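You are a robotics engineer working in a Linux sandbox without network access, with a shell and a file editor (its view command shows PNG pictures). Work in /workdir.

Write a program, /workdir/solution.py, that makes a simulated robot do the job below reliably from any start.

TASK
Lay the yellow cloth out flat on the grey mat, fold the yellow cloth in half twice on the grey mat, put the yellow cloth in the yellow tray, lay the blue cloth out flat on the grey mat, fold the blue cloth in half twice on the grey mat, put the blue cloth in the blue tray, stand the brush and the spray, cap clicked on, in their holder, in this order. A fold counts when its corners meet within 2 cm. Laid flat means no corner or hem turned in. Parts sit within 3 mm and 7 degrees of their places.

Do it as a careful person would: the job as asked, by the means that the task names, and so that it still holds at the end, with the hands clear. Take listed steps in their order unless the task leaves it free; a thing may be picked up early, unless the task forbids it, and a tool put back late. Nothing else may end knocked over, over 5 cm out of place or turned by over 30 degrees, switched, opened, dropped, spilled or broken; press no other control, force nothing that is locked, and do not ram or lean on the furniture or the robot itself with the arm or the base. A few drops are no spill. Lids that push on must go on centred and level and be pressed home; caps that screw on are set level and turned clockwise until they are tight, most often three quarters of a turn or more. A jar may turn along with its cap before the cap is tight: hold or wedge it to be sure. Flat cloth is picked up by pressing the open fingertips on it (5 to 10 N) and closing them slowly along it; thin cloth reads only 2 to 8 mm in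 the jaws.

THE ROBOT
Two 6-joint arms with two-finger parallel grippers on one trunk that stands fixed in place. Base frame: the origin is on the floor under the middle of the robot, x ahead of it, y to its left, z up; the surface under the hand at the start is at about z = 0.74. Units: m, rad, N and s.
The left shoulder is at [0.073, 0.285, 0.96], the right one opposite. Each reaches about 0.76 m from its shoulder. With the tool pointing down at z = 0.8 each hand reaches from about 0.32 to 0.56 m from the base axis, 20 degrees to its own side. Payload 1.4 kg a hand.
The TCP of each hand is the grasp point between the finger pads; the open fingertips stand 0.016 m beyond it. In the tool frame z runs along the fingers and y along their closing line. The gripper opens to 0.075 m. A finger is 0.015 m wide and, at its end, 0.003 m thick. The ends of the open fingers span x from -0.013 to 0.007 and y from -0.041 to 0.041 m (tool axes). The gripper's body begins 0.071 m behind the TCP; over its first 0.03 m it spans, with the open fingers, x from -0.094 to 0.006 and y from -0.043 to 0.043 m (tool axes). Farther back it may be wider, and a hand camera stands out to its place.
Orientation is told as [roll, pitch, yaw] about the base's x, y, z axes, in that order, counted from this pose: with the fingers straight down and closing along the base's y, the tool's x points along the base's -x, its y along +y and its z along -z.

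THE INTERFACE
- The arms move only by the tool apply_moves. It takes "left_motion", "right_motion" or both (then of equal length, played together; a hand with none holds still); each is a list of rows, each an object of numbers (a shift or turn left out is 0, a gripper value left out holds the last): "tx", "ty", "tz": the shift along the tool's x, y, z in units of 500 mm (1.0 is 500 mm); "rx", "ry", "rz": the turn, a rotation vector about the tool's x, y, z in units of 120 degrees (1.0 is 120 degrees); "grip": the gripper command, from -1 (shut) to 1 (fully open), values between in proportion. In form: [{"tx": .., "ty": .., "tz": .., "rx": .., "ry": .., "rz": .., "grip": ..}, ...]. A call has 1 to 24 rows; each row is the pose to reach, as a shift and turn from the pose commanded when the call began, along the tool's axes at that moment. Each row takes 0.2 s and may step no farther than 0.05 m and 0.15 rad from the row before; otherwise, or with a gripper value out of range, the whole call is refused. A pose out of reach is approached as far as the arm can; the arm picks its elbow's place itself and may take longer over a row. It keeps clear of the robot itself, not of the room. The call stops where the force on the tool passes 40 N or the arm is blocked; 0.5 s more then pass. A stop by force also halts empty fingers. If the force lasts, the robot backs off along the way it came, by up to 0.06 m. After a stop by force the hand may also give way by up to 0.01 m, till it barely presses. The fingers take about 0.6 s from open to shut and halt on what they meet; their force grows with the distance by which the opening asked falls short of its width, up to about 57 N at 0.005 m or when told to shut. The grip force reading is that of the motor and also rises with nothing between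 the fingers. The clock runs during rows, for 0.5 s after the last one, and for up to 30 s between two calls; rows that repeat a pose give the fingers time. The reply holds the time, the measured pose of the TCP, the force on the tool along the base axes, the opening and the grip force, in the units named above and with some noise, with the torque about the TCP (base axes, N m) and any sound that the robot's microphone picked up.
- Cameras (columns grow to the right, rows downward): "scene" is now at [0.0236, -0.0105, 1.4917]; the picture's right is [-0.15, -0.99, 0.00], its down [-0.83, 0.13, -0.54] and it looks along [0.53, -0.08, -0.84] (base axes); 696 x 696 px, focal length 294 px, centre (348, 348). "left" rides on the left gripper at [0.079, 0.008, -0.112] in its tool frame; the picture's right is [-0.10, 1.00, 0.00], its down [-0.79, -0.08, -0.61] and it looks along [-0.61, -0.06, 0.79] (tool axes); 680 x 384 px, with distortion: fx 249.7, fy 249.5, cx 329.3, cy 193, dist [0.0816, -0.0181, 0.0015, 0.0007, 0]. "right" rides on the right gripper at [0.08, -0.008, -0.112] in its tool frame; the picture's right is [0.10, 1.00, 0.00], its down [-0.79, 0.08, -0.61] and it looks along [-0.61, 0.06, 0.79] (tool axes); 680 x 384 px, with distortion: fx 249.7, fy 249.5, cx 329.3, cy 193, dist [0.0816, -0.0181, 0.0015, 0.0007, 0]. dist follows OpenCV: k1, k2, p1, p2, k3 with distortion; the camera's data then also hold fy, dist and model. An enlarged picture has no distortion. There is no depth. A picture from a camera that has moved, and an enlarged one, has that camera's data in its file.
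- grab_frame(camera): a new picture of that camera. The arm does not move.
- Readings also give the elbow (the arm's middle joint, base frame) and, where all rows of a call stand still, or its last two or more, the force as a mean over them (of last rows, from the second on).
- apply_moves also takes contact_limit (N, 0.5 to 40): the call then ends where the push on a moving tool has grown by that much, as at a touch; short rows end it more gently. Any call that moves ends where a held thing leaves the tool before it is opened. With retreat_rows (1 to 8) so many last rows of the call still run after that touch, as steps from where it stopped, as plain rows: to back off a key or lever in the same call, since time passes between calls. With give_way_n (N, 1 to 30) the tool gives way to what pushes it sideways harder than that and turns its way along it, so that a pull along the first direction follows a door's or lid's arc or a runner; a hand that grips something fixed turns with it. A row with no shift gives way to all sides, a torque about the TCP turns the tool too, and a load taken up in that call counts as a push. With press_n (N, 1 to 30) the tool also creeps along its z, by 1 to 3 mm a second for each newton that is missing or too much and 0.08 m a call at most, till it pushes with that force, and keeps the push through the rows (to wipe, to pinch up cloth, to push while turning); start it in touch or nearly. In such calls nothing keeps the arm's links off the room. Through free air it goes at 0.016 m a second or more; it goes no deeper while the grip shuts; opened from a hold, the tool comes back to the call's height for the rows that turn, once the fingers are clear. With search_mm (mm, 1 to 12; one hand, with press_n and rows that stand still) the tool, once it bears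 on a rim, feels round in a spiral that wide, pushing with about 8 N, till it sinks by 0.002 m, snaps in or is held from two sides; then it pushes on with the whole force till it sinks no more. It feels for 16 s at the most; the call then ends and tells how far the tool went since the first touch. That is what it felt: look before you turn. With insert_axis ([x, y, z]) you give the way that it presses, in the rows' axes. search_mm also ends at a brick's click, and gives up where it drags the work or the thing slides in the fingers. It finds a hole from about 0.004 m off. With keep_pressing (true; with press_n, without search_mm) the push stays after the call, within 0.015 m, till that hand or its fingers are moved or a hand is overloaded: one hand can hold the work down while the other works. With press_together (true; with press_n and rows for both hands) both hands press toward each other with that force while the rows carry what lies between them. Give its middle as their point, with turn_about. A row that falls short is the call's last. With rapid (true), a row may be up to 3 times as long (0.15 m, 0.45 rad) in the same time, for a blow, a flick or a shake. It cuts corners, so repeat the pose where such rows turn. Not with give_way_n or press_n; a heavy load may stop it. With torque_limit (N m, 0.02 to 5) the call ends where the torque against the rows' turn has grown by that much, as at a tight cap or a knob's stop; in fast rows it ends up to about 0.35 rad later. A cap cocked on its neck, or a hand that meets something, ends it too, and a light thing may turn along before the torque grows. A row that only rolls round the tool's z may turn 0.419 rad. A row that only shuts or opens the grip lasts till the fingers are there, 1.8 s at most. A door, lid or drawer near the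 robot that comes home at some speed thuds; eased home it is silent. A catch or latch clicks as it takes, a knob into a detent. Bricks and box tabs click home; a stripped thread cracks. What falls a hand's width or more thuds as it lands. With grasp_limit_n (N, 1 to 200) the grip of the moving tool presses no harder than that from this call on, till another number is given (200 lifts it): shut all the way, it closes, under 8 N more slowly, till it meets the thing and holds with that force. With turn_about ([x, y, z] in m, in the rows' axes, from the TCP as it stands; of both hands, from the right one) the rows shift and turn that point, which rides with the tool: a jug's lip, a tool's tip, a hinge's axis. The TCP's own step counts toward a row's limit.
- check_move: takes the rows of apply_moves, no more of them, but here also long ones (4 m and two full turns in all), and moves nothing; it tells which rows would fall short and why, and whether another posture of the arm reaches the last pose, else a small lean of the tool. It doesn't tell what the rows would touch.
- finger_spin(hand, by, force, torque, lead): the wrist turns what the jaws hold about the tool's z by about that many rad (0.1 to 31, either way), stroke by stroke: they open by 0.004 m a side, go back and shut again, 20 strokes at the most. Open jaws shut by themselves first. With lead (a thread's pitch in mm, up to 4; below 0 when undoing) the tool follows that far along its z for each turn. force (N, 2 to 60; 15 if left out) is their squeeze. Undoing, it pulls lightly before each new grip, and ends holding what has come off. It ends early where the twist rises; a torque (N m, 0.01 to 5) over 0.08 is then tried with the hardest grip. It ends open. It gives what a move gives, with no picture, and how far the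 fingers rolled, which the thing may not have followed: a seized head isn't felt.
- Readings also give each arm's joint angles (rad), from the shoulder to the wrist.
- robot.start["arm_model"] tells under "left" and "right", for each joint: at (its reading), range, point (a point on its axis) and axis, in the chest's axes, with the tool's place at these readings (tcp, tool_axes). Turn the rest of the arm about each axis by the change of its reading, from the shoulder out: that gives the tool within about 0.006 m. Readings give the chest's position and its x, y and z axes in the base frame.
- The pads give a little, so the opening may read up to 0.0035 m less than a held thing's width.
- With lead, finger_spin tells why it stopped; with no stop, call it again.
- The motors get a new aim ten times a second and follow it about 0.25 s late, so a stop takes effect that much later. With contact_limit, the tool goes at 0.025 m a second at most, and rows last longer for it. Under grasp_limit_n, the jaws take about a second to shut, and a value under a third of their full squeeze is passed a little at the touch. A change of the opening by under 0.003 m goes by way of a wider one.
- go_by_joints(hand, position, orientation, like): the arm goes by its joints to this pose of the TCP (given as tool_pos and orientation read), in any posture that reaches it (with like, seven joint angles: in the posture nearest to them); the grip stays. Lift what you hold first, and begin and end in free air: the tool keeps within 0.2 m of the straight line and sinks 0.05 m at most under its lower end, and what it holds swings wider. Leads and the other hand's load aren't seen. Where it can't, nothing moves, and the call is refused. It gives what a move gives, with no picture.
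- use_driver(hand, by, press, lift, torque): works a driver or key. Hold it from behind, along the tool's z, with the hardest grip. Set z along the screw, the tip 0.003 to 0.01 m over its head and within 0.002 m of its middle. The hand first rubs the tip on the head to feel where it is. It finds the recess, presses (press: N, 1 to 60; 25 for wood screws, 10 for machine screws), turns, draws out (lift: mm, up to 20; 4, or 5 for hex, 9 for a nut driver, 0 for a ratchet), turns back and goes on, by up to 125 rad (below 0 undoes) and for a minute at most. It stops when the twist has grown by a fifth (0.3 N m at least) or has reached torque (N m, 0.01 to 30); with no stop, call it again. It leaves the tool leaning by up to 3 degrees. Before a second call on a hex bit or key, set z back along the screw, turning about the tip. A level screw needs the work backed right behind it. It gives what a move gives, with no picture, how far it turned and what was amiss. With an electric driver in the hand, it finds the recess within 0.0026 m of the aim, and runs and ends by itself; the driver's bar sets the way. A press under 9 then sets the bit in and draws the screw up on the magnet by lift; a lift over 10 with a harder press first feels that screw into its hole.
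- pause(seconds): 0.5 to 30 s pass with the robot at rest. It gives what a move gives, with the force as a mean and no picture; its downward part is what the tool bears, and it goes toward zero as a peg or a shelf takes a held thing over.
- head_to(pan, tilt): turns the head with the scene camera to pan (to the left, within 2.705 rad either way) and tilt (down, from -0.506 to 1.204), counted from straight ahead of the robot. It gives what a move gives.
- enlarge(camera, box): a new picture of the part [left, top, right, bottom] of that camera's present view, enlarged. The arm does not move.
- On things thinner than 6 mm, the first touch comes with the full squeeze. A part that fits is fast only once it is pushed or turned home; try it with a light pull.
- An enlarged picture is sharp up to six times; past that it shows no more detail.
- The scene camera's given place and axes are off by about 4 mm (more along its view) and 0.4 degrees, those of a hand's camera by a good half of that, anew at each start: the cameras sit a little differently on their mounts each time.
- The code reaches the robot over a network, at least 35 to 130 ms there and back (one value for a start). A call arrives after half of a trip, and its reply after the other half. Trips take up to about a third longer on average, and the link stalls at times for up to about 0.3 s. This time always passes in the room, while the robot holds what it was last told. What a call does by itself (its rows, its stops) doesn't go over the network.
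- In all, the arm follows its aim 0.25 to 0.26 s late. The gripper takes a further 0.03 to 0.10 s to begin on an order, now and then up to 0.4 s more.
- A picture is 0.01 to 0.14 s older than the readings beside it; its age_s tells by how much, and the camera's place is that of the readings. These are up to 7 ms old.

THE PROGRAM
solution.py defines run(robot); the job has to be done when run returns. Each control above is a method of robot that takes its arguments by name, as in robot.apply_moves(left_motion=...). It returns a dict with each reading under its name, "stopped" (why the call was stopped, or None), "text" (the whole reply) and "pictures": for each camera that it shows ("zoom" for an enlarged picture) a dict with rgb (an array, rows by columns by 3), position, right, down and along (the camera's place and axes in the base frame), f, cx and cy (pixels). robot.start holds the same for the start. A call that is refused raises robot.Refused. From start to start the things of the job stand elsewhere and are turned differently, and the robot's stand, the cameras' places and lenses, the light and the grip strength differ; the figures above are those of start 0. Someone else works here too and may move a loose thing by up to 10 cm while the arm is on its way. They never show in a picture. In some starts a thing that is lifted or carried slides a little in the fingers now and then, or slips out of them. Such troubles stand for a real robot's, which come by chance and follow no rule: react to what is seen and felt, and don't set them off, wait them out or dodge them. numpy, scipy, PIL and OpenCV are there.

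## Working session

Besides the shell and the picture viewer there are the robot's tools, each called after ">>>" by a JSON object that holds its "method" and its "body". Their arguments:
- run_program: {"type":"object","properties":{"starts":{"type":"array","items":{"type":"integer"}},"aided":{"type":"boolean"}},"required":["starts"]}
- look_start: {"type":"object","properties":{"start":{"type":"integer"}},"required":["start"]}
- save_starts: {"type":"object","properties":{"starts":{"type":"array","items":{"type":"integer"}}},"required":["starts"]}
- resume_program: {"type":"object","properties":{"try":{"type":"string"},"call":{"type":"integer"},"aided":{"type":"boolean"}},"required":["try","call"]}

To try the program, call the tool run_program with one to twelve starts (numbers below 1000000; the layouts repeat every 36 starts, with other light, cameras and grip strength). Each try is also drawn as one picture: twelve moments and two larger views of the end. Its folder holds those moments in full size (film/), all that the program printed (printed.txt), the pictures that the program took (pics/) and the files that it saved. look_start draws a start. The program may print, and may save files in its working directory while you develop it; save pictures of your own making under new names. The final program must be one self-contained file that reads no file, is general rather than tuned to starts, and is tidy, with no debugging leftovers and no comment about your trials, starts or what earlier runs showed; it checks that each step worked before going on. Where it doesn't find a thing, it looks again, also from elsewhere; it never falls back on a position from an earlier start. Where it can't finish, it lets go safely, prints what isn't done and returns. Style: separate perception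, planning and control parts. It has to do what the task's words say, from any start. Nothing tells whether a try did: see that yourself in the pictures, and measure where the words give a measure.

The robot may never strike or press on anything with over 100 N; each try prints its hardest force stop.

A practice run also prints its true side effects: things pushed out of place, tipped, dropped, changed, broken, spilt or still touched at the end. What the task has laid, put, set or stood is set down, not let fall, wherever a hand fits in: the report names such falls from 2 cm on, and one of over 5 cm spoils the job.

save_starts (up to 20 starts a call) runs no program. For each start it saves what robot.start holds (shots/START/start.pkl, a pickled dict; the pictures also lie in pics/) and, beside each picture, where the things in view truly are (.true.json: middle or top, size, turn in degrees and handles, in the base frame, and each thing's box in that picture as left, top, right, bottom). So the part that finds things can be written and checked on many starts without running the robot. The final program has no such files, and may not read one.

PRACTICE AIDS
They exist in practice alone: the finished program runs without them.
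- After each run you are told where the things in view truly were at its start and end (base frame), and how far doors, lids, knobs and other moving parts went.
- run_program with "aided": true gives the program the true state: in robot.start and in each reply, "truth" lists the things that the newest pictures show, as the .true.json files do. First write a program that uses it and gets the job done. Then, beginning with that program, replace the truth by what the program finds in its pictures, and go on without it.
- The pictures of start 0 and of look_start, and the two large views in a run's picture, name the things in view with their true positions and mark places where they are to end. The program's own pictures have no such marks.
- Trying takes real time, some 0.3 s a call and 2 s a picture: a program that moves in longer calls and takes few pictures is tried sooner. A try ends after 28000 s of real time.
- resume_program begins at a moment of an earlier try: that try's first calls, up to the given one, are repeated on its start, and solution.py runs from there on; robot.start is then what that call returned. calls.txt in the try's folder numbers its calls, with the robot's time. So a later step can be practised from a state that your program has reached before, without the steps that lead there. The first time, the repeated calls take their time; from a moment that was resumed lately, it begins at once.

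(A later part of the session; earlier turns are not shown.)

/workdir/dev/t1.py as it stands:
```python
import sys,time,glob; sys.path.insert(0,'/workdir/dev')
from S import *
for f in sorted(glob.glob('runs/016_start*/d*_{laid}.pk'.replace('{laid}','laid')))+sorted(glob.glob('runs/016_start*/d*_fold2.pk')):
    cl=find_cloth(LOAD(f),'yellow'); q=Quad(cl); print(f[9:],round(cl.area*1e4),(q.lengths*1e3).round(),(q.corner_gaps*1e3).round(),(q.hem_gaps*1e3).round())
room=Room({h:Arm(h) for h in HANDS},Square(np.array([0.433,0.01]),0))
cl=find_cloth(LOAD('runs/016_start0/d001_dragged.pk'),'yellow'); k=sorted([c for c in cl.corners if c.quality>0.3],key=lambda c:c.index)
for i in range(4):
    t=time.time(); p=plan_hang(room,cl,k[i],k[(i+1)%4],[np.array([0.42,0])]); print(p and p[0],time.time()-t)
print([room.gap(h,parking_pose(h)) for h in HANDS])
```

```bash
cd /workdir && cat src/80_clothjob.py
```

```text
# ----------------------------------------------------------------------------
# The job: one cloth
# ----------------------------------------------------------------------------

LOOSE, FLAT, HALVED, QUARTERED, STOWED = range(5)


class ClothJob:
    """Lays one cloth flat, folds it twice and puts it into its tray, looking at it after every action."""

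    ACTIONS = 60
    STATES = ("is not laid flat", "is not folded", "is folded only once", "is not in its tray")
    GOOD_HEM, POOR_HEM = 0.4, -0.6
    BLUNT, TIP = 0.009, 0.025  # the most that is missing of a corner that arches, and of one whose tip alone is turned in
    MOST_TURNS = 3

    def __init__(self, motion, cameras, room, colour, side):
        self.cameras, self.room, self.colour, self.side, self.trays = cameras, room, colour, side, room.trays
        self.hands = ClothHands(motion, cameras, room, colour, self.undisturbed)
        self.overview = self.tray = self.cloth = self.quad = None
        self.empty = None  # a picture of the tray from before the cloth was put into it
        self.state = LOOSE
        self.spine = self.crease = None  # the directions in which the first and the second fold lie
        self.held = np.zeros(2)  # the direction of the edge last held, the longer the less it is worth holding again
        self.layings = []  # the ways in which the cloth has been laid down since it was last spread
        self.tried = Counter()  # remedies since it was last laid down
        self.fresh, self.drawn_corners = True, []
        self.free_hem = None  # the direction of the hem to hang it by, when it has been turned over
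        self.turns, self.smoothings = 0, 0  # how often it has been turned over, and hung from lying spread since
        self.last = "heap"  #DEV

    def survey(self):
        return self.cameras.scene(self.room.mat.place([[-0.22, -0.2 * self.side], [0.26, 0.45 * self.side]]))

    def find_tray(self):
        self.overview = self.survey()
        if not (self.tray and tray_is_at(self.overview, self.colour, self.tray)):
            self.tray = find_tray(self.overview, self.colour) or self.cameras.glance(lambda view: find_tray(view, self.colour))
            if not self.tray:
                raise Failed(f"the {self.colour} tray was not found")
            self.room.things[self.colour + " tray"] = rim_balls(self.tray)
            self.trays[self.colour], self.empty = self.tray, None
            DBG(' TRAY', self.colour, self.room.mat.offset(self.tray.middle).round(3), np.degrees(self.tray.yaw).round())

    def tray_view(self):
        return self.cameras.scene(self.tray.middle, TRAY_HALF + 0.02)

    def look(self):
        self.find_tray()
        cloth = find_cloth(self.overview, self.colour, self.tray)
        if cloth is None and self.state != QUARTERED:
            cloth = self.cameras.glance(lambda view: find_cloth(view, self.colour, self.tray))
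        if cloth:
            cloth = find_cloth(self.cameras.scene(cloth.outline[::10], 0.02, 0.02), self.colour, self.tray) or cloth
        elif self.empty:
            cloth = find_stowed_cloth(self.empty, self.tray_view(), self.colour)
        self.cloth, self.quad = cloth, cloth and Quad(cloth)
        SEEN(self, self.last)  #DEV

    def undisturbed(self):
        now = self.survey()
        if has_moved(self.overview, now, self.colour): DBG(' DISTURBED'); SAVE('before', self.overview); SAVE('moved', now)  #DEV
        return not has_moved(self.overview, now, self.colour)

    def assess(self):
        """How far the job has got: a step on from before, as far as before, or back at the start."""
        cloth, quad = self.cloth, self.quad
        if self.state == QUARTERED and (cloth is None or is_stowed(cloth, quad, self.spine, self.crease, self.tray)):
            return STOWED
        if cloth is None:
            raise Failed(f"the {self.colour} cloth was not found")
        beyond = overhang(self.room.mat, cloth.outline)
        if self.state >= HALVED and self.crease is not None and is_quartered(cloth, quad, self.spine, self.crease):
            return QUARTERED
        if self.state >= FLAT and self.spine is not None and is_halved(cloth, quad, self.spine) and beyond < 0.02:
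            return HALVED
        return FLAT if self.is_flat() and beyond < 0.002 else LOOSE

    def corner_key(self, k):
        return tuple(self.quad.corners[k] > self.quad.middle)

    def bad_corners(self):
        """The corners that may be turned in, the worst first. One that stays a little blunt when wiped only arches."""
        gaps, blunt = self.quad.corner_gaps, self.BLUNT * (1 if self.turns < self.MOST_TURNS else 2)
        return [k for k in np.argsort(-gaps) if not self.cloth.tip(self.quad.corners[k])
                and not (gaps[k] < blunt and self.tried[plan_corner_wipe, self.corner_key(k)])]

    def is_flat(self):
        return has_full_size(self.cloth, self.quad) and not self.bad_corners()

    def remedy(self, key, most, planner, action, *arguments):
        """Plan and do something that leaves the cloth lying, at most so many times. Returns whether it was tried."""
        plan = self.tried[planner, key] < most and self.room.plan(planner, self.cloth, self.quad, *arguments)
        if plan:
            self.last = planner.__name__[5:]  #DEV
            self.tried[planner, key] += 1
            action(plan)
        return bool(plan)

    def shift(self):
        return self.remedy(None, 4, plan_shift, self.hands.slide)

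    def stretch(self):
        """Draw a pleat out, as long as that makes the cloth larger."""
        return self.remedy(round(self.cloth.area / 0.002), 1, plan_stretch, self.hands.slide)

    def mend_corner(self, k):
        """Pull a rumpled corner out, or wipe a tip open that is turned up; pull too where there is no way to wipe."""
        key = self.corner_key(k)
        pull, wipe = (key, 1, plan_corner_pull, self.hands.slide, k), (key, 1, plan_corner_wipe, self.hands.wipe, k)
        if self.quad.corner_gaps[k] > self.TIP and self.remedy(*pull) or self.remedy(*wipe):
            return True
        self.tried[plan_corner_wipe, key] += 1
        return self.tried[plan_corner_wipe, key] == 1 and self.remedy(*pull)

    def mend_corners(self, corners):
        return any(map(self.mend_corner, corners))

    def turn_over(self):
        """Lay the cloth on its other face, where a tip that is turned under can be wiped. Returns whether that is due."""
        bad = self.bad_corners()
        if not bad or self.tried["missed"] > 1 or self.smoothings < 2 and self.quad.corner_gaps[bad[0]] > self.TIP:
            return False
        plans = (plan_hang(self.room, self.cloth, hem_grasp(self.quad.hem((bad[0] + k) % 4, self.cloth)), True) for k in (1, 2))
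        _, plan = min(filter(None, plans), key=lambda option: option[0], default=(None, None))
        if plan and self.lay(plan, "turn"):
            self.free_hem, self.turns, self.smoothings = -plan.onward, self.turns + 1, 0
        return bool(plan)

    def lay(self, plan, how, held=(0.0, 0.0)):
        """Whether the hands have hung the cloth and laid it down by this plan."""
        done = self.hands.hang(plan)
        if done:
            self.laid(how, held)
        else:
            self.tried["missed"] += 1
        return done

    def laid(self, how, held=(0.0, 0.0)):
        self.last = how  #DEV
        self.fresh, self.free_hem = False, None
        self.layings.append(how)
        self.held = np.asarray(held)
        self.tried.clear()

    def hang(self, least, hems=None):
        """Hang the cloth by its likeliest hem, rather another than the last times. Returns whether one is good enough."""
        def repeats(hem):
            return max(0.0, norm(self.held) + 2 * self.held @ left_of(unit(hem.ends[0] - hem.ends[1]))) / 3

        best = None
        hems = hems or self.cloth.hems() + [self.quad.hem(k, self.cloth) for k in range(4) if self.cloth.area > LAYERED_AREA]
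        for score, hem in sorted(((hem.score - 0.6 * repeats(hem), hem) for hem in hems), key=lambda pair: -pair[0])[:6]:
            if score < least or self.tried["missed"] > 2 or best and -3 * score > best[0]:
                break
            cost, plan = plan_hang(self.room, self.cloth, hem_grasp(hem)) or (np.inf, None)
            DBG(' hem', hem.ends.round(3).tolist(), round(score, 2), round(cost, 2), plan and (plan.onward[0], plan.ramp))
            if plan and (best is None or cost - 3 * score < best[0]):
                best = cost - 3 * score, plan, hem
        if best:
            _, plan, hem = best
            if not self.lay(plan, "hang", plan.onward * (min(repeats(hem), 1.0) + 1)):
                self.held = 2 * left_of(unit(hem.ends[0] - hem.ends[1]))
        return bool(best)

    def skim(self):
        """Hang the cloth by two places of its top layer, so that the others fall open. Returns whether there was a way to."""
        grasps = skim_grasps(self.cloth, self.held)[:8] if self.tried["missed"] < 2 else []
        plans = ((score, plan_hang(self.room, self.cloth, grasp)) for score, grasp in grasps)
        plans = list(itertools.islice(((plan[0] - 40 * score, plan[1]) for score, plan in plans if plan), 2))
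        if plans:
            _, plan = min(plans, key=lambda option: option[0])
            DBG(' skim', plan.grasp.places.round(3).tolist(), round(plan.grasp.gap, 3), plan.onward[0], plan.ramp, len(grasps))
            self.lay(plan, "skim", plan.onward)
        return bool(plans)

    def drag(self):
        """Draw the cloth onto the mat, first lifting it off a tray that it would tow along. Returns whether there was a way to."""
        things = [balls[0, :2] for name, balls in self.room.things.items() if name in (BRUSH.name, SPRAY.name, CAP.name)]
        trays = [tray for tray in self.trays.values() if contact(self.cloth, tray) is not None]
        plan = (trays and self.room.plan(plan_unhook, self.cloth, trays[0])
                or self.room.plan(plan_opening_drag, self.cloth, things, self.drawn_corners[-2:]))
        if plan:
            (hand, pinch), = plan.pinches.items()
            DBG(' drag', 'unhook' * bool(trays), hand, pinch.place.round(3), plan.way[-1][hand].tip.round(3), len(plan.way))
            self.drawn_corners.append(pinch.place)
            if self.hands.drag(plan, floor=self.cloth.height - 0.001):
                self.laid("drag")
                self.drawn_corners.append(plan.way[-1][hand].tip[:2])
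        return bool(plan)

    def smooth(self):
        """Do the next thing for a cloth that lies spread. Returns whether there is any."""
        self.layings.clear()
        beyond = overhang(self.room.mat, self.cloth.outline)
        astray = beyond > 0.03 or beyond > 0.002 and abs(skew_of(self.quad, self.room.mat)) > 0.3
        return (astray and (self.rehang(self.GOOD_HEM) or self.shift())
                or self.quad.lengths.min() < 0.243 and self.stretch()
                or self.quad.lengths.min() < 0.232 and self.smoothings < 3 and self.rehang(self.POOR_HEM)
                or self.mend_corners(self.bad_corners())
                or beyond >= 0.002 and self.is_flat() and self.shift()
                or self.turn_over()
                or self.rehang(self.POOR_HEM))

    def rehang(self, least):
        hung = self.hang(least)
        self.smoothings += hung
        return hung

    def untangle(self):
        """Do the next thing for a cloth that lies in a heap or in several layers. Returns whether there is any."""
        def run_of(how):
            return len(list(itertools.takewhile(how.__eq__, reversed(self.layings))))

        astray = self.fresh or norm(self.cloth.middle - self.room.mat.middle) > 0.17
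        return (self.cloth.area < SPREAD_AREA and (astray or run_of("skim") > 3) and self.drag()
                or self.cloth.area > LAYERED_AREA and self.hang(self.POOR_HEM - 0.3 + 0.3 * run_of("hang"))
                or self.skim() or run_of("drag") < 2 and self.drag() or self.hang(-np.inf) or self.drag())

    def finish_turn(self):
        """Hang a cloth that has just been turned over by its free hem. Returns whether that is due."""
        if self.free_hem is None or self.cloth.area < LAYERED_AREA:
            return False
        k = self.quad.facing(self.free_hem)
        return (self.mend_corners([j for j in self.bad_corners() if (j - k) % 4 < 2])
                or self.hang(-np.inf, [self.quad.hem(k, self.cloth)]))

    def flatten(self):
        if not (self.finish_turn() or is_spread(self.cloth, self.quad) and self.smooth() or self.untangle()):
            raise Failed(f"the hands have no way to the {self.colour} cloth")
        self.spine = self.crease = None

    def halve(self):
        plan = self.room.plan(plan_first_fold, self.cloth, self.quad, self.tray)
        if not plan:
            return self.flatten()
        DBG(' fold1', np.degrees(heading(plan.onward)).round(), {h: (p.place.round(3).tolist(), round(float(p.lean), 1)) for h, p in plan.pinches.items()})
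        if self.hands.fold(plan):
            self.laid("fold", 3 * plan.onward)
            self.last = "fold1"  #DEV
            self.spine = plan.onward

    def quarter(self):
        plans = self.room.plan(plan_second_fold, np.roll(self.quad.corners, -self.quad.facing(self.spine), 0), self.tray)
        if not plans:
            return self.flatten()
        _, plan, wipe = plans
        DBG(' fold2', np.degrees(heading(plan.onward)).round(), {h: (p.place.round(3).tolist(), round(float(p.lean), 1)) for h, p in plan.pinches.items()}, bool(wipe))
        if self.hands.fold(plan, 0.002):
            self.laid("fold", -3 * plan.onward)
            self.last = "over"  #DEV
            self.crease = -plan.onward
            self.look()  #DEV
            self.last = "fold2"  #DEV
            if wipe:
                self.hands.wipe(wipe, 0.003)

    def stow(self):
        inward = self.quad.inward(self.quad.corner(self.spine + self.crease))
        plan = self.room.plan(plan_stow, farthest(self.cloth.outline, -inward), inward, self.tray)
        if not plan:
            return self.flatten()
        self.last = "stowed"  #DEV
        self.empty = self.tray_view()
        SAVE('empty', self.empty)
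        if self.hands.drag(plan, 0.1, 0.003):
            self.spine, self.crease = turned(np.array([self.spine, self.crease]), heading(plan.onward) - heading(-inward))

    def do(self):
        for _ in range(self.ACTIONS):
            self.look()
            self.state = self.assess()
            DBG('STATE', self.state)
            if self.state == STOWED:
                return
            DEV_HOOK(self)  #DEV
            (self.flatten, self.halve, self.quarter, self.stow)[self.state]()
        raise Failed(f"the {self.colour} cloth {self.STATES[self.state]}")
```

```bash
cd /workdir && cat /tmp/t1.py; cat dev/t_feas.py; cat dev/dbg.py; ls runs/071_start121 | head -60
```

```text
import sys; sys.path.insert(0,'/workdir/dev')
from t_feas import *
for x,y in ((0.533,0.11),(0.5393,0.1073),(0.545,0.11),(0.545,0.06),(0.545,0.01),(0.545,-0.04),(0.545,0.16)):
  mat,room,trays=grid_layout(x,y)
  for side in (1,-1):
    out=[]
    strip = np.array([[1, -2], [1, 2], [-1, 2], [-1, -2]]) * CLOTH_SIDE / 3.7
    for dx in (-0.1,-0.09,-0.06):
      for dy in (-0.035,-0.028,0,0.028,0.035):
        c=mat.place([dx,dy])+strip
        st=room.plan(plan_stow,c[:2].mean(0),unit(np.array([-1,-side])),trays[side])
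        p=room.plan(plan_second_fold,c,trays[side])
        out.append(('S' if st else '-')+(f'{list(p[1].pinches)[0][0]}{list(p[1].pinches.values())[0].lean:.1f}' if p else '----'))
      out.append('|')
    print(x,y,side,*out)
print(JOINT_MARGINS,MOST_LEAN)
"""Feasibility of the cloth plans over all layouts, with synthetic cloths."""
import sys,json,time,os
sys.path.insert(0,'/workdir/dev'); from S import *
os.chdir('/tmp')
def synth(corners):
    mid=np.mean(corners,0)
    v=View(dict(rgb=np.zeros((400,400,3),np.uint8),position=[*mid,1.74],right=[0,-1,0],down=[-1,0,0],along=[0,0,-1],f=1000,cx=200,cy=200))
    cv2.fillPoly(v.rgb,[np.round(v.project([at(c,0.002) for c in corners])*8).astype(np.int32)],(230,190,30),shift=3)
    c=find_cloth(v,'yellow'); return c,Quad(c)
def rect(mid,yaw,a,b): return np.array([mid+turned(s*[a/2,b/2],yaw) for s in SQUARE])
def layout(no):
    T={t['name']:t for t in json.load(open(f'/workdir/shots/{no}/pics/000_scene.true.json'))['things']}
    mat=Square(np.array(T['grey mat']['top'][:2]),0.0); room=Room({h:Arm(h) for h in HANDS},mat)
    trays={s:Square(mat.place([0.14,0.272*s]),0.0) for s in (1,-1)}
    for s in trays: room.things[f't{s}']=rim_balls(trays[s])
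    for n,r,h in (('screen spray',0.016,0.092),('dust brush',0.013,0.094),('spray cap',0.012,0.029)):
        if n in T: room.things[n]=column_balls(T[n]['centre'][:2],r,h)
    return mat,room,trays,T
def grid_layout(x,y):
    mat=Square(np.array([x,y]),0.0); room=Room({h:Arm(h) for h in HANDS},mat)
    trays={s:Square(mat.place([0.14,0.272*s]),0.0) for s in (1,-1)}
    for s in trays: room.things[f't{s}']=rim_balls(trays[s])
    return mat,room,trays
def ramp_of(p): return round((norm(np.mean([p.way[-9][h].tip[:2]-p.way[-7][h].tip[:2] for h in HANDS],0))+0.02)/0.11,1)
if __name__=='__main__':
  for x,y in itertools.product([float(a) for a in sys.argv[1:]],(-0.04,0.01,0.06,0.11,0.16)):
    mat,room,trays=grid_layout(x,y); t=time.time(); out=[]
    cl,q=synth(rect(mat.middle,0.02,0.25,0.25))
    for side in (1,-1):
        p=room.plan(plan_first_fold,cl,q,trays[side]); out+=['| f1',p and ramp_of(p)]
        if not p: continue
        ends=np.mean([p.way[-3][h].tip[:2] for h in HANDS],0); mid=ends-p.onward*(0.104-0.0625)
        _,p2,w=room.plan(plan_second_fold,mid+np.array([[1,-2],[1,2],[-1,2],[-1,-2]])*0.0625,trays[side]); (h,pp),=p2.pinches.items()
        out+=[(mid-mat.middle).round(2),h[0],round(float(pp.lean),1),'endtilt',round(np.degrees(p2.way[-3][h].R[2,1])),'wipe',w and [(h[0],round(float(x.lean),1)) for h,x in w.items()]]
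        p3=room.plan(plan_stow,mid+[0.0625,0],unit(p2.onward-[1,0]),trays[side])
        out+=['st',p3 and (int(round(np.degrees(heading(p3.onward)))),round(float(list(p3.pinches.values())[0].lean),1))]
    print(mat.middle,*out,f'{time.time()-t:.0f}s',flush=True)

import pickle as _pk, time as _time, os as _os
np.set_printoptions(precision=4, suppress=True, linewidth=200)
_T0 = _time.time()
def DBG(*a):
    with open('log.txt', 'a') as f: print(*a, file=f)
_N = [0]
def SAVE(name, obj):
    _N[0] += 1
    if isinstance(obj, np.ndarray):
        cv2.imwrite(f'd{_N[0]:03d}_{name}.jpg', obj[..., ::-1] if obj.ndim == 3 else obj, [1, 92])
    else:
        d = {k: ((v.p, v.R) if isinstance(v, Pose) else v) for k, v in obj.__dict__.items()}
        _pk.dump(d, open(f'd{_N[0]:03d}_{name}.pk', 'wb'))
def LOAD(f):
    v = View.__new__(View); d = _pk.load(open(f, 'rb'))
    v.__dict__.update({k: (Pose(*x) if isinstance(x, tuple) else x) for k, x in d.items()}); return v
_call = Motion.call
_CALLS = [0]
def _logged(self, name, **k):
    t0 = self.reply['time_s']; r = _call(self, name, **k); _CALLS[0] += 1
    n = len(k.get('left_motion', k.get('right_motion', [])))
    with open('texts.txt', 'a') as f: print(f'#{_CALLS[0]} {name} rows={n} dt={r.get("time_s", t0) - t0:.1f}', ' | '.join(l for l in r['text'].split('\n') if not any(w in l for w in ('elbow', 'chest', 'torque:', 'head pan', 'orientation'))) if name == 'apply_moves' else '', file=f)
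    cut = r.get('stopped') or next((key + ' ' + str(r[key]) for key in r if 'out of reach' in key), None)
    extra = [l for l in r['text'].split('\n') if ('sound' in l or 'leant' in l or 'heard' in l)]
    if cut or extra: DBG('   !', _CALLS[0], name, cut, extra)
    if 'truth' in r: self.truth = {**getattr(self, 'truth', {}), **{t['name']: t for t in r['truth']}}
    return r
Motion.call = _logged
def NOW(m): return f"[#{_CALLS[0]} t={m.reply['time_s']} real={_time.time()-_T0:.0f}]"
def DRAW(cloth, marks=(), scale=2):
    im = cv2.resize(cloth.top, None, fx=scale, fy=scale, interpolation=cv2.INTER_CUBIC)
    P = lambda p: tuple(int(v) for v in np.round((cloth.grid.pixel(p) + 0.5) * scale - 0.5))
    for c in cloth.corners:
        col = (255, 0, 0) if c.quality > 0.3 else (255, 255, 255)
        cv2.circle(im, P(c.place), 4, col, 1)
        cv2.putText(im, f'{c.quality:.2f}', P(c.place + 0.012 * c.inward), 0, 0.5, col, 1)
    for p in marks: cv2.drawMarker(im, P(p), (255, 0, 255), 1, 12, 2)
    cv2.putText(im, f'A={cloth.area*1e4:.0f}', (2, im.shape[0] - 5), 0, 0.6, (0, 255, 0), 1)
    n = max(im.shape[:2] + (330 * scale,)); out = np.zeros((n, n, 3), np.uint8); out[:im.shape[0], :im.shape[1]] = im
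    return out
def STATE(m, hs=('right',)):
    def tipz(h): p = m.pose(h); return round(((p.tip[2] - TABLE) - 0.005 * abs(p.R[2, 0])) * 1e3, 1)
    return ' | '.join(f"{h[0]} {m.pose(h).tip[:2].round(3)} z={tipz(h)} tilt={np.degrees(m.pose(h).R[2,1]):.1f} w={m.width(h)*1e3:.1f} g={m.reply[h+'_gripper_force']:.0f} F={m.force(h).round(0)}" for h in hs) + f" t={m.reply['time_s']} #{_CALLS[0]}"
_NAMES = {'brush': 'dust brush', 'spray': 'screen spray', 'cap': 'spray cap'}
def TRUTH(hand, b):
    T = getattr(hand.motion, 'truth', {}); t = T.get(_NAMES[b.kind.name])
    if not t or 'grey mat' not in T: return (b.foot - [0, 0, TABLE]).round(4).tolist()
    c = np.array(t['centre']) + np.r_[hand.room.mat.middle - T['grey mat']['top'][:2], 0]
    return f"err{((b.foot + b.axis * t['size'][2] / 2 - c) * 1e3).round(1).tolist()} tilt{t.get('tilt')}"
def SIGHT(hand, view, body, seen, tag='sight'):
    im = view.rgb.copy()
    for b, col in ((body, (0, 255, 0)), (seen, (255, 0, 255))):
        for p in view.project(silhouette(b.kind, b.foot, b.axis, view.pose.p)) if b else (): cv2.circle(im, tuple(np.round(np.clip(p, -9, 999)).astype(int).tolist()), 2, col, -1)
    SAVE(f'{tag}_{body.kind.name}', im); SAVE(f'{tag}_{body.kind.name}', view)
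    DBG(' ', tag, body.kind.name, 'expected', TRUTH(hand, body), 'seen', seen and (((seen.foot - body.foot) * 1e3).round(1).tolist(), TRUTH(hand, seen), round(float(likeness(view, item_mask(view, body.kind.colour), body.kind, seen.foot, seen.axis)), 2)))

PHOTOS = {'keep': (), 'air': False}
def SNAP(hands, hs, label):
    if label not in PHOTOS['keep']: return
    ims = []
    for h in hs:
        im = cv2.resize(hands.cameras.enlarged(h, [235, 75, 435, 188]).rgb, (400, 226), interpolation=cv2.INTER_AREA); im = np.clip(im.astype(np.float32) ** 0.8 * 3.3, 0, 255).astype(np.uint8)
        cv2.putText(im, f'{h[0]} {label} w={hands.motion.width(h)*1e3:.1f}', (3, 216), 0, 0.55, (255, 0, 255), 2); ims.append(im)
    SAVE('snap_' + label, np.vstack(ims))
def AIR(hands):
    if PHOTOS['air']: SAVE('air', hands.cameras.scene([hands.motion.pose(h).tip[:2] for h in HANDS], 0.05, 0.10).rgb)
def SEEN(job, name):
    cl, q = job.cloth, job.quad
    if cl is None: DBG('SEEN', name, None); return
    SAVE(name, cl.view); SAVE(name, DRAW(cl, q.corners))
    tips = [round(max((c.square for c in cl.corners if norm(c.place - k) < 0.016), default=0.0), 1) for k in q.corners]
    DBG('SEEN', job.colour, name, f'd{_N[0]:03d} A={cl.area*1e4:.0f} len', (q.lengths * 1e3).round().astype(int).tolist(), 'cgap', (q.corner_gaps * 1e3).round().astype(int).tolist(), 'hgap', int(q.hem_gaps.max() * 1e3), 'tips', tips, 'over', round(overhang(job.room.mat, cl.outline) * 1e3), NOW(job.hands.motion))
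def RESUMED(robot):
    """Motion, cameras and room at a resumed moment, with the start's calibration cached."""
    no = int(_os.getcwd().split('start')[-1].split('_')[0]); m = Motion(robot); c = Cameras(m); f = f'/workdir/cal/{no}.pk'
    if m.reply['time_s'] > 1:
        for h in HANDS: m.adrift[h] = True; m.resume_command(h)
    if _os.path.exists(f) and m.reply['time_s'] > 1:
        d = _pk.load(open(f, 'rb')); c.head = d['head']; c.correction = Pose(*d['corr']); mat = Square(*d['mat'])
        for h in HANDS: m.arms[h].errors = d[h]
        m.move({h: [parking_pose(h)] for h in HANDS})
        m.call('head_to', pan=c.head[0], tilt=c.head[1]); c.whole('scene')
    else:
        mat = set_up(m, c); d = dict(head=c.head, corr=(c.correction.p, c.correction.R), mat=(mat.middle, mat.yaw), **{h: m.arms[h].errors for h in HANDS})
        _pk.dump(d, open('cal.pk', 'wb'))
    DBG(_os.getcwd(), mat, NOW(m))
    return m, c, Room(m.arms, mat)
def FILM(hands, label, hs=HANDS, box=(170, 0, 510, 192)):
    ims = []
    for h in hs:
        im = cv2.resize(hands.cameras.enlarged(h, box).rgb, (510, 288), interpolation=cv2.INTER_AREA); im = np.clip(im.astype(np.float32) ** 0.8 * 3.3, 0, 255).astype(np.uint8)[::-1, ::-1].copy()
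        cv2.putText(im, f'{h[0]} {label} z={(hands.motion.pose(h).tip[2]-TABLE)*1e3:.0f} w={hands.motion.width(h)*1e3:.1f}', (3, 280), 0, 0.6, (255, 0, 255), 2); ims.append(im)
    SAVE('film_' + label, np.vstack(ims))
def ZOOM(H, h, label, box=(215, 60, 455, 196), size=(420, 238)):
    im = cv2.resize(H.cameras.enlarged(h, box).rgb, size, interpolation=cv2.INTER_AREA); im = np.clip(im.astype(np.float32) ** 0.8 * 3.3, 0, 255).astype(np.uint8)[::-1, ::-1].copy()
    cv2.putText(im, f'{h[0]} {label} z={(H.motion.pose(h).tip[2]-TABLE)*1e3:.0f} w={H.motion.width(h)*1e3:.1f}', (3, size[1] - 8), 0, 0.55, (255, 0, 255), 2); return im
def SHEET(name, ims, cols=4):
    ims = ims + [ims[0] * 0] * (-len(ims) % cols); SAVE(name, np.vstack([np.hstack(ims[k:k + cols]) for k in range(0, len(ims), cols)]))
def AFTER_DOWN(hand, held, find_place):
    if not PHOTOS.get('after'): return
    h = hand.look_at_held(held); T = getattr(hand.motion, 'truth', {})
    if held.kind is CAP and 'spray cap' in T and 'screen spray' in T: DBG('   TRUE cap-spray', ((np.array(T['spray cap']['centre']) - T['screen spray']['centre']) * 1e3).round(1), T['spray cap'].get('tilt'), T['screen spray'].get('tilt'))

def ARCH(H, h):
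    v = H.cameras.enlarged(h, (170, 20, 510, 212)); SAVE('arch', v); SAVE('arch', v.rgb[::-1, ::-1].copy()); DBG(' arch', STATE(H.motion, HANDS))
cal.pk
calls.txt
d001_items.pk
d002_heap.pk
d003_heap.jpg
d004_drag.pk
d005_drag.jpg
d006_shift.pk
d007_shift.jpg
d008_hang.pk
d009_hang.jpg
d010_corner_wipe.pk
d011_corner_wipe.jpg
d012_turn.pk
d013_turn.jpg
d014_corner_wipe.pk
d015_corner_wipe.jpg
d016_hang.pk
d017_hang.jpg
d018_corner_wipe.pk
d019_corner_wipe.jpg
d020_hang.pk
d021_hang.jpg
d022_corner_wipe.pk
d023_corner_wipe.jpg
d024_hang.pk
d025_hang.jpg
d026_hang.pk
d027_hang.jpg
d028_corner_wipe.pk
d029_corner_wipe.jpg
d030_hang.pk
d031_hang.jpg
d032_hang.pk
d033_hang.jpg
d034_hang.pk
d035_hang.jpg
d036_hang.pk
d037_hang.jpg
d038_hang.pk
d039_hang.jpg
d040_hang.pk
d041_hang.jpg
d042_stretch.pk
d043_stretch.jpg
d044_hang.pk
d045_hang.jpg
d046_hang.pk
d047_hang.jpg
d048_hang.pk
d049_hang.jpg
d050_hang.pk
d051_hang.jpg
d052_hang.pk
d053_hang.jpg
d054_hang.pk
d055_hang.jpg
film
film.png
log.txt
```

```bash
cd /workdir && cat src/30_cloth.py
```

```text
# ----------------------------------------------------------------------------
# Perception: trays and cloths
# ----------------------------------------------------------------------------

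COLOURS = {"yellow": (24, 122), "blue": (106, 95)}  # hue, least saturation
TRAY_HALF, TRAY_RIM, TRAY_FLOOR = 0.088, 0.02, 0.004
CLOTH_SIDE, CLOTH_HEIGHT = 0.25, 0.002
SPREAD_AREA, LAYERED_AREA = 0.044, 0.038  # a smaller cloth has no two free corners to count on
BULGE = 0.004  # by which a well-folded cloth looks larger than it is
SCATTER, SPARE = 0.02, 0.0025  # the most by which the corners of a fold may lie apart, and how well that is seen
SHARP = 0.25  # the least squareness of a free corner


def colour_mask(view, colour):
    hue, least = COLOURS[colour]
    hsv = cv2.cvtColor(cv2.GaussianBlur(view.rgb, (0, 0), 0.7), cv2.COLOR_RGB2HSV).astype(np.float32)
    return ((abs(wrap(hsv[..., 0] - hue, 180)) < 11) & (hsv[..., 1] > least) & (hsv[..., 2] > 25)).astype(np.uint8)


def hull_mask(view, points):
    hull = cv2.convexHull(np.round(view.project(points) * 8).astype(np.int32))
    return cv2.fillConvexPoly(np.zeros(view.rgb.shape[:2], np.uint8), hull, 1, shift=3)


def tray_box(tray, margin=0.0):
    return [at(place, height) for place in tray.place(SQUARE * (TRAY_HALF + margin)) for height in (0.0, TRAY_RIM)]


def find_tray(view, colour):
    """The square of this colour that has a tray's size, or None."""
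    mask = colour_mask(view, colour).astype(np.float32)
    grid = Grid(view.on_level(np.array(mask.shape[::-1]) / 2), 0.45, 0.003)
    top = view.sample(mask, grid.points(TRAY_RIM / 2))
    size, best = int(2 * TRAY_HALF / grid.step), (0.0, None)
    for yaw in np.radians(np.arange(-45, 45, 5)):
        turn = cv2.getRotationMatrix2D(tuple((np.array(top.shape) - 1) / 2), -np.degrees(yaw), 1.0)
        upright = cv2.warpAffine(top, turn, top.shape)
        inside, near, far = (cv2.blur(upright, (n, n)) * n * n for n in (size - 2, size + 4, size + 10))
        score = 3 * inside / (size - 2) ** 2 - 2 - (far - near) / (12 * size + 84)
        row, column = np.unravel_index(score.argmax(), score.shape)
        pixel = cv2.invertAffineTransform(turn) @ [column, row, 1]
        best = max(best, (score.max(), Square(grid.place(pixel), yaw)), key=lambda pair: pair[0])
    return refine_tray(view, mask, best[1]) if best[0] > 0.35 else None


def tray_is_at(view, colour, tray):
    return colour_mask(view, colour)[hull_mask(view, tray_box(tray, -0.003)) > 0].mean() > 0.95


def refine_tray(view, mask, tray):
    """Fit the tray's silhouette to the mask's border."""
    inner = cv2.distanceTransform(mask.astype(np.uint8), cv2.DIST_L2, 5)
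    distance = cv2.distanceTransform(1 - mask.astype(np.uint8), cv2.DIST_L2, 5) - inner
    shares = np.linspace(0.12, 0.88, 15)[:, None]

    def gaps(x):
        square, points = Square(x[:2], x[2]), []
        corners = square.place(SQUARE * TRAY_HALF)
        for a, b in zip(corners, np.roll(corners, -1, 0)):
            faces_camera = left_of(b - a) @ (view.pose.p[:2] - a) < 0
            points += [at(place, 0.002 if faces_camera else TRAY_RIM) for place in a + shares * (b - a)]
        return ndimage.map_coordinates(distance, view.project(points).T[::-1], order=1, mode="nearest")

    x = least_squares(gaps, [*tray.middle, tray.yaw], loss="cauchy", f_scale=2.0, x_scale=[0.01, 0.01, 0.1]).x
    return Square(x[:2], x[2])


def resampled(loop, step=0.001):
    closed = np.vstack([loop, loop[:1]])
    length = np.r_[0, np.cumsum(np.linalg.norm(np.diff(closed, axis=0), axis=1))]
    marks = np.arange(0, length[-1], step)
    return np.stack([np.interp(marks, length, closed[:, k]) for k in (0, 1)], 1)


def signed_area(loop):
    return 0.5 * float(np.sum(loop[:, 0] * np.roll(loop[:, 1], -1) - loop[:, 1] * np.roll(loop[:, 0], -1)))


@dataclass
class Corner:
    """A sharp turn of a cloth's outline, which runs counterclockwise."""
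    place: np.ndarray
    index: int
    edges: np.ndarray  # directions of the outline's two arms: the one before, the one after
    angle: float
    square: float  # near 1 for a sharp right angle
    quality: float  # near 1 if it also lies flat and single

    @property
    def inward(self):
        return unit(self.edges.sum(0))


@dataclass
class Hem:
    """A stretch of the outline that may be a hem between two corners."""
    ends: np.ndarray
    ways: np.ndarray  # its direction from each end
    length: float
    score: float  # above 0 for a likely one


class Cloth:
    """A cloth as one picture shows it, laid onto the table's plane."""

    def __init__(self, view, mask, hidden, height):
        self.view, self.mask, self.height = view, mask, height
        contour = max(cv2.findContours(mask, cv2.RETR_EXTERNAL, cv2.CHAIN_APPROX_NONE)[0], key=len)[:, 0]
        contour = ndimage.gaussian_filter1d(contour.astype(float), 1.0, axis=0, mode="wrap")
        outline = resampled(view.on_level(contour, height)[:, :2])
        self.outline = outline if signed_area(outline) > 0 else outline[::-1]
        self.area = signed_area(self.outline)
        self.grid = Grid((outline.min(0) + outline.max(0)) / 2, np.ptp(outline, axis=0) / 2 + 0.02, 0.001)
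        self.filled = cv2.fillPoly(np.zeros(self.grid.shape, np.uint8),
                                   [np.round(self.grid.pixel(outline)).astype(np.int32)], 1)
        self.depth = cv2.distanceTransform(self.filled, cv2.DIST_L2, 5) * self.grid.step
        self.middle = self.grid.place(np.argwhere(self.filled).mean(0)[::-1])
        self.top = view.sample(view.rgb, self.grid.points(height))
        self.creases = self._creases()
        pixels = np.round(view.project([at(place, height) for place in self.outline])).astype(int)
        pixels = np.clip(pixels, 0, np.array(mask.shape[::-1]) - 1)
        self.cut = cv2.dilate(hidden, np.ones((9, 9), np.uint8))[pixels[:, 1], pixels[:, 0]] > 0
        self.corners = self._corners()

    def _creases(self):
        """The steepness of the shading within the outline, in shares of the brightness per millimetre."""
        inside = (self.depth > 0.0025).astype(np.float32)
        light = np.log(self.top.max(-1).astype(np.float32) + 5)
        smooth = cv2.GaussianBlur(light * inside, (0, 0), 1.5) / (cv2.GaussianBlur(inside, (0, 0), 1.5) + 1e-6)
        return np.hypot(*np.gradient(smooth)) * inside

    def stretch(self, index, first, last):
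        return self.outline[np.arange(index + first, index + last, np.sign(last - first)) % len(self.outline)]

    def _angles(self, span):
        before, after = (np.roll(self.outline, k, 0) - self.outline for k in (span, -span))
        return (np.arctan2(*before.T[::-1]) - np.arctan2(*after.T[::-1])) % (2 * np.pi)

    def _corners(self):
        sharp, wide = self._angles(9), self._angles(30)
        turn = sharp + self._angles(18)
        peaks = (turn == ndimage.minimum_filter1d(turn, 21, mode="wrap")) & (np.minimum(sharp, wide + 0.2) < 2.5)
        corners = []
        for index in np.nonzero(peaks & ~ndimage.maximum_filter1d(self.cut, 21, mode="wrap"))[0]:
            arms = [self.stretch(index, 3 * way, 22 * way) for way in (-1, 1)]
            edges = np.array([unit(arm[-7:].mean(0) - arm[:7].mean(0)) for arm in arms])
            angle = (heading(edges[0]) - heading(edges[1])) % (2 * np.pi)
            place = self.outline[index]
            if 0.5 < angle < 2.4:
                normals = np.array([left_of(edge) for edge in edges])
                meeting = np.linalg.solve(normals, [n @ arm.mean(0) for n, arm in zip(normals, arms)])
                place = meeting if norm(meeting - place) < 0.005 else place
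            shape = np.array([(sharp[index] - 1.68) / 0.3, (angle - np.pi / 2) / 0.25, (wide[index] - np.pi / 2) / 0.35])
            near = (np.linalg.norm(self.grid.points()[..., :2] - place, axis=-1) < 0.04) & (self.depth > 0.003)
            creased = np.percentile(self.creases[near], 92) if near.any() else 1.0
            square = float(np.exp(-shape @ shape / 4))
            corners.append(Corner(place, int(index), edges, angle, square, square / (1 + (creased / 0.03) ** 2)))
        return corners

    def hems(self):
        """Stretches between two corners, scored by how long, straight and smooth they are."""
        hems = []
        for a, b in itertools.permutations([corner for corner in self.corners if corner.angle < 2.6], 2):
            count, chord, line = (b.index - a.index) % len(self.outline), norm(b.place - a.place), unit(b.place - a.place)
            if not 0.12 < chord < CLOTH_SIDE + 0.018 or not 100 < count < 330:
                continue
            points = self.stretch(a.index, 0, count)
            insets = (points - a.place) @ left_of(line)
            band = points[count // 8:-count // 8:2, None] + np.outer([0.004, 0.008, 0.014, 0.022], left_of(line))
            rough = np.minimum(self.grid.look_up(self.creases, band), 0.05).mean()
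            length = min(CLOTH_SIDE, chord + 0.6 * (count / 1000 - chord) * (insets.min() > -0.015))
            ends = sum(0.6 * c.square + 0.3 * c.quality - 0.5 * max(0.0, c.angle - 1.9) for c in (a, b))
            score = 8 * (length - CLOTH_SIDE) + 25 * insets.min() - 6 * insets.max() - 50 * rough + ends
            ways = np.array([unit(points[55] - points[8]), unit(points[-55] - points[-8])])
            hems.append(Hem(np.array([a.place, b.place]), ways, length, float(score)))
        return hems

    def places(self, inset):
        """All places that lie so far within the outline."""
        return self.grid.place(np.argwhere(self.depth > inset)[:, ::-1])

    def core(self, inset):
        """The corners of what lies so far within the outline."""
        places = (1000 * self.places(inset)).astype(np.float32)
        return cv2.approxPolyDP(cv2.convexHull(places), 4, True)[:, 0].astype(float) / 1000 if len(places) else []

    def pleat_share(self, start, end):
        """How far along this side of the cloth, as a share, its shading is the roughest."""
        shares, inward = np.linspace(0.08, 0.92, 40), left_of(unit(end - start))
        inward = inward * np.sign(inward @ (self.middle - start))
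        places = start + shares[:, None, None] * (end - start) + np.array([0.02, 0.04, 0.06, 0.08])[:, None] * inward
        weights = self.grid.look_up(self.creases, places).mean(1) ** 2 + 1e-9
        return float(weights @ shares / weights.sum())

    def halfway(self, start, end):
        """The middle of a side, counting the length that a ripple takes up."""
        hidden = max(0.0, CLOTH_SIDE + 0.004 - norm(end - start))
        return (start + end) / 2 + unit(end - start) * hidden / 2 * np.clip((self.pleat_share(start, end) - 0.5) / 0.15, -1, 1)

    def top_layer(self, yaw, height):
        """The places of the uppermost layer: what a small square covers that slides about on it without crossing an edge."""
        grid = Grid(self.middle, np.ptp(self.outline, axis=0) / 2 + 0.02, 0.0005)
        inside = self.view.sample(self.mask, grid.points(height)) > 0
        light = np.log(self.view.sample(self.view.rgb, grid.points(height)).sum(-1, dtype=np.float32) + 20)
        down, right = np.gradient(cv2.GaussianBlur(light, (0, 0), 1.0) - cv2.GaussianBlur(light, (0, 0), 4.0))
        edges = np.sqrt(np.hypot(*(cv2.GaussianBlur(part, (0, 0), 2.0) for part in (right ** 2 - down ** 2, 2 * right * down))))
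        _, labels, stats, _ = cv2.connectedComponentsWithStats((edges > 3.3 * np.median(edges[inside])).astype(np.uint8))
        smooth = inside & ((labels == 0) | (stats[labels, cv2.CC_STAT_AREA] < 40))
        probe, grown = (cv2.fillConvexPoly(np.zeros((61, 61), np.uint8), np.round(30 - turned(SQUARE * half, yaw)[:, ::-1]).astype(np.int32), 1)
                        for half in (15, 20))
        count, labels, stats, _ = cv2.connectedComponentsWithStats(cv2.erode(smooth.astype(np.uint8), probe))
        if count < 2:
            return self.middle[None]
        top = cv2.dilate((labels == 1 + stats[1:, cv2.CC_STAT_AREA].argmax()).astype(np.uint8), grown)
        return grid.place(max(cv2.findContours(top, cv2.RETR_EXTERNAL, cv2.CHAIN_APPROX_NONE)[0], key=len)[:, 0])

    def tip(self, place):
        """The sharp, free corner at this place, or None."""
        tips = [corner for corner in self.corners if norm(corner.place - place) < 0.016 and corner.square > SHARP]
        return max(tips, key=lambda corner: corner.square, default=None)


class Quad:
    """Four straight hems fitted to a cloth's outline, counterclockwise."""

    def __init__(self, cloth):
        outline = cloth.outline
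        corners = cv2.boxPoints(cv2.minAreaRect(outline.astype(np.float32))).astype(float)
        corners = corners if signed_area(corners) > 0 else corners[::-1]
        for _ in range(3):
            shares, insets = self._measure(corners, outline)
            lines = []
            for k, start in enumerate(corners):
                mine = (abs(insets).argmin(0) == k) & (abs(shares[k] - 0.5) < 0.4)
                points = outline[mine] if mine.sum() > 10 else np.array([start, corners[(k + 1) % 4]])
                line = cv2.fitLine((1000 * points).astype(np.float32), cv2.DIST_HUBER, 0, 0.01, 0.01).ravel()
                lines.append([*left_of(line[:2]), left_of(line[:2]) @ line[2:] / 1000])
            pairs = np.stack([np.roll(lines, 1, 0), lines], 1)
            if abs(np.linalg.det(pairs[..., :2])).min() < 0.5:
                break
            corners = np.linalg.solve(pairs[..., :2], pairs[..., 2:])[..., 0]
        shares, insets = self._measure(corners, outline)
        self.corners, self.middle = corners, corners.mean(0)
        self.lengths = np.linalg.norm(np.roll(corners, -1, 0) - corners, axis=1)
        self.midpoints = (np.roll(corners, -1, 0) + corners) / 2
        self.corner_gaps = np.maximum(np.linalg.norm(outline[:, None] - corners, axis=-1).min(0), 0.0)
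        self.hem_gaps = np.array([np.max(abs(insets[k]), initial=0.0,
                                         where=(abs(insets).argmin(0) == k) & (abs(shares[k] - 0.5) < 0.4))
                                  for k in range(4)])

    @staticmethod
    def _measure(corners, points):
        """For each hem and point: how far along the hem it lies, as a share, and how far inside."""
        hems = np.roll(corners, -1, 0) - corners
        offsets = points - corners[:, None]
        lengths = np.linalg.norm(hems, axis=1, keepdims=True) + 1e-9
        return ((offsets * hems[:, None]).sum(-1) / lengths ** 2,
                (offsets * (hems[:, ::-1] * [-1, 1])[:, None]).sum(-1) / lengths)

    def inward(self, k):
        return unit(unit(self.corners[k - 1] - self.corners[k]) + unit(self.corners[(k + 1) % 4] - self.corners[k]))

    def hem(self, k, cloth):
        """This side as a hem, between the cloth's nearest points to its corners."""
        corners = np.roll(self.corners, -k, 0)[:2]
        way = unit(corners[1] - corners[0])
        ends = cloth.outline[np.linalg.norm(cloth.outline[:, None] - corners, axis=-1).argmin(0)]
        flaw = self.corner_gaps[k] + self.corner_gaps[(k + 1) % 4] + self.hem_gaps[k]
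        return Hem(ends, np.array([way, -way]), min(CLOTH_SIDE, self.lengths[k]), -12 * flaw + 8 * min(0.0, self.lengths[k] - CLOTH_SIDE))

    def corner(self, way):
        """The number of the corner that lies farthest this way."""
        return int(np.argmax(self.corners @ way))

    def facing(self, way):
        """The number of the hem that lies farthest this way."""
        return int(np.argmax([left_of(unit(self.corners[k] - self.corners[(k + 1) % 4])) @ way for k in range(4)]))


def is_spread(cloth, quad):
    """Whether the cloth lies single and four-sided, though it may be pleated or have a tip turned in."""
    return cloth.area > SPREAD_AREA and quad.hem_gaps.max() < 0.022 and 0.17 < quad.lengths.min() and quad.lengths.max() < 0.29


def has_full_size(cloth, quad):
    """Whether its hems are straight and of their whole length, whatever the tips are like."""
    ends = np.array([cloth.tip(corner).place if cloth.tip(corner) else corner for corner in quad.corners])
    sides = np.linalg.norm(ends - np.roll(ends, 1, 0), axis=1) - CLOTH_SIDE
    return sides.min() > -0.011 and sides.max() < 0.014 and cloth.area > 0.0605 and quad.hem_gaps.max() < 0.009


def farthest(places, way):
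    return places[(places @ way).argmax()]


def fold_gaps(cloth, quad, fold, layers):
    """How far apart the corners lie that are to meet opposite this fold, covered ones too; by the number of the corner."""
    first, gaps = quad.facing(-fold), {}
    top = cloth.top_layer(heading(quad.inward(first)) + np.pi / 4, cloth.height + (layers - 1) * CLOTH_HEIGHT)
    for k, root in np.array([[first, first - 1], [first + 1, first + 2]]) % 4:
        corners = np.array([farthest(top, -quad.inward(k))] + [farthest(cloth.outline, -turned(quad.inward(k), turn)) for turn in (-0.35, 0.35)])
        lengths = np.linalg.norm(corners - quad.corners[root], axis=1)
        gaps[k] = max(np.linalg.norm(corners - corners[:, None], axis=-1).max(), lengths[0] + lengths.max() - CLOTH_SIDE - BULGE)
    return gaps


def is_halved(cloth, quad, spine):
    """Whether the cloth lies double with its fold this way, and its corners meet in pairs."""
    sides = np.roll(quad.lengths, -quad.facing(spine)) - [CLOTH_SIDE, CLOTH_SIDE / 2] * 2
    return (abs(sides - BULGE).max() < 0.018 and quad.corner_gaps.max() < 0.016 and quad.hem_gaps.max() < 0.014
            and max(fold_gaps(cloth, quad, spine, 2).values()) < SCATTER)


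def is_quartered(cloth, quad, spine, crease):
    """Whether the cloth lies in four layers with its folds these ways, and its corners meet with room to spare."""
    if abs(quad.lengths - CLOTH_SIDE / 2 - BULGE).max() > 0.02 or quad.corner_gaps.max() > 0.02 or quad.hem_gaps.max() > 0.012:
        return False
    gaps = fold_gaps(cloth, quad, crease, 4)
    return gaps.get(quad.corner(-spine - crease), np.inf) < SCATTER - SPARE and max(gaps.values()) < SCATTER + SPARE


def is_stowed(cloth, quad, spine, crease, tray):
    """Whether the cloth lies within the tray, still folded."""
    return (abs(tray.offset(cloth.outline)).max() < TRAY_HALF + 0.02 and 0.012 < cloth.area < 0.021
            and fold_gaps(cloth, quad, crease, 4).get(quad.corner(-spine - crease), np.inf) < SCATTER + SPARE)


def contact(cloth, tray):
    """The middle of where the cloth lies against the tray's rim or over it; None if it does not."""
    touching = abs(tray.offset(cloth.outline)).max(1) < TRAY_HALF + 0.012
    return cloth.outline[touching].mean(0) if touching.sum() > 8 else None


def overhang(mat, places):
    """How far these places reach beyond the mat."""
    return float(abs(mat.offset(places)).max() - MAT_HALF)


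def find_cloth(view, colour, tray=None):
    """The largest patch of this colour outside its tray, or None."""
    hidden = np.zeros(view.rgb.shape[:2], np.uint8)
    hidden[[0, -1]] = hidden[:, [0, -1]] = 1
    if tray is not None:
        hidden |= hull_mask(view, tray_box(tray, 0.004))
    mask = cv2.morphologyEx(colour_mask(view, colour) & (1 - hidden), cv2.MORPH_OPEN, np.ones((2, 2), np.uint8))
    return largest_patch(view, np.maximum(mask, np.roll(mask, -1, (0, 1))) & colour_mask(view, colour) & (1 - hidden), hidden, CLOTH_HEIGHT)


def find_stowed_cloth(empty, view, colour):
    """The cloth in its tray, which is paler than the tray in a like picture of it empty; or None."""
    before, now = (np.ptp(np.log(cv2.GaussianBlur(picture.rgb, (0, 0), 1.5) + 8.0), axis=-1) for picture in (empty, view))
    mask = colour_mask(view, colour) & ((before - now > 0.025) | (colour_mask(empty, colour) == 0))
    for operation, size in ((cv2.MORPH_OPEN, 3), (cv2.MORPH_CLOSE, 9), (cv2.MORPH_OPEN, 7)):
        mask = cv2.morphologyEx(mask, operation, np.ones((size, size), np.uint8))
    return largest_patch(view, mask, np.zeros_like(mask), 2 * TRAY_FLOOR)


def largest_patch(view, mask, hidden, height):
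    count, labels, stats, _ = cv2.connectedComponentsWithStats(mask)
    if count < 2 or stats[1:, cv2.CC_STAT_AREA].max() < 600:
        return None
    return Cloth(view, (labels == 1 + stats[1:, cv2.CC_STAT_AREA].argmax()).astype(np.uint8), hidden, height)


def hangs_from(view, colour, tip):
    """Whether a hand's camera shows the cloth reaching up to the fingertips."""
    count, labels, stats, _ = cv2.connectedComponentsWithStats(colour_mask(view, colour))
    column, row = np.round(view.project([tip])[0]).astype(int)
    return any(stats[label, cv2.CC_STAT_AREA] > 1500 for label in set(labels[row - 15:row + 15, column - 75:column + 75].ravel()) - {0})


def has_moved(before, now, colour):
    """Whether the later of two like pictures shows this colour where the earlier one does not."""
    new = colour_mask(now, colour) > cv2.dilate(colour_mask(before, colour), np.ones((7, 7), np.uint8))
    return cv2.morphologyEx(new.astype(np.uint8), cv2.MORPH_OPEN, np.ones((3, 3), np.uint8)).sum() > 200
```

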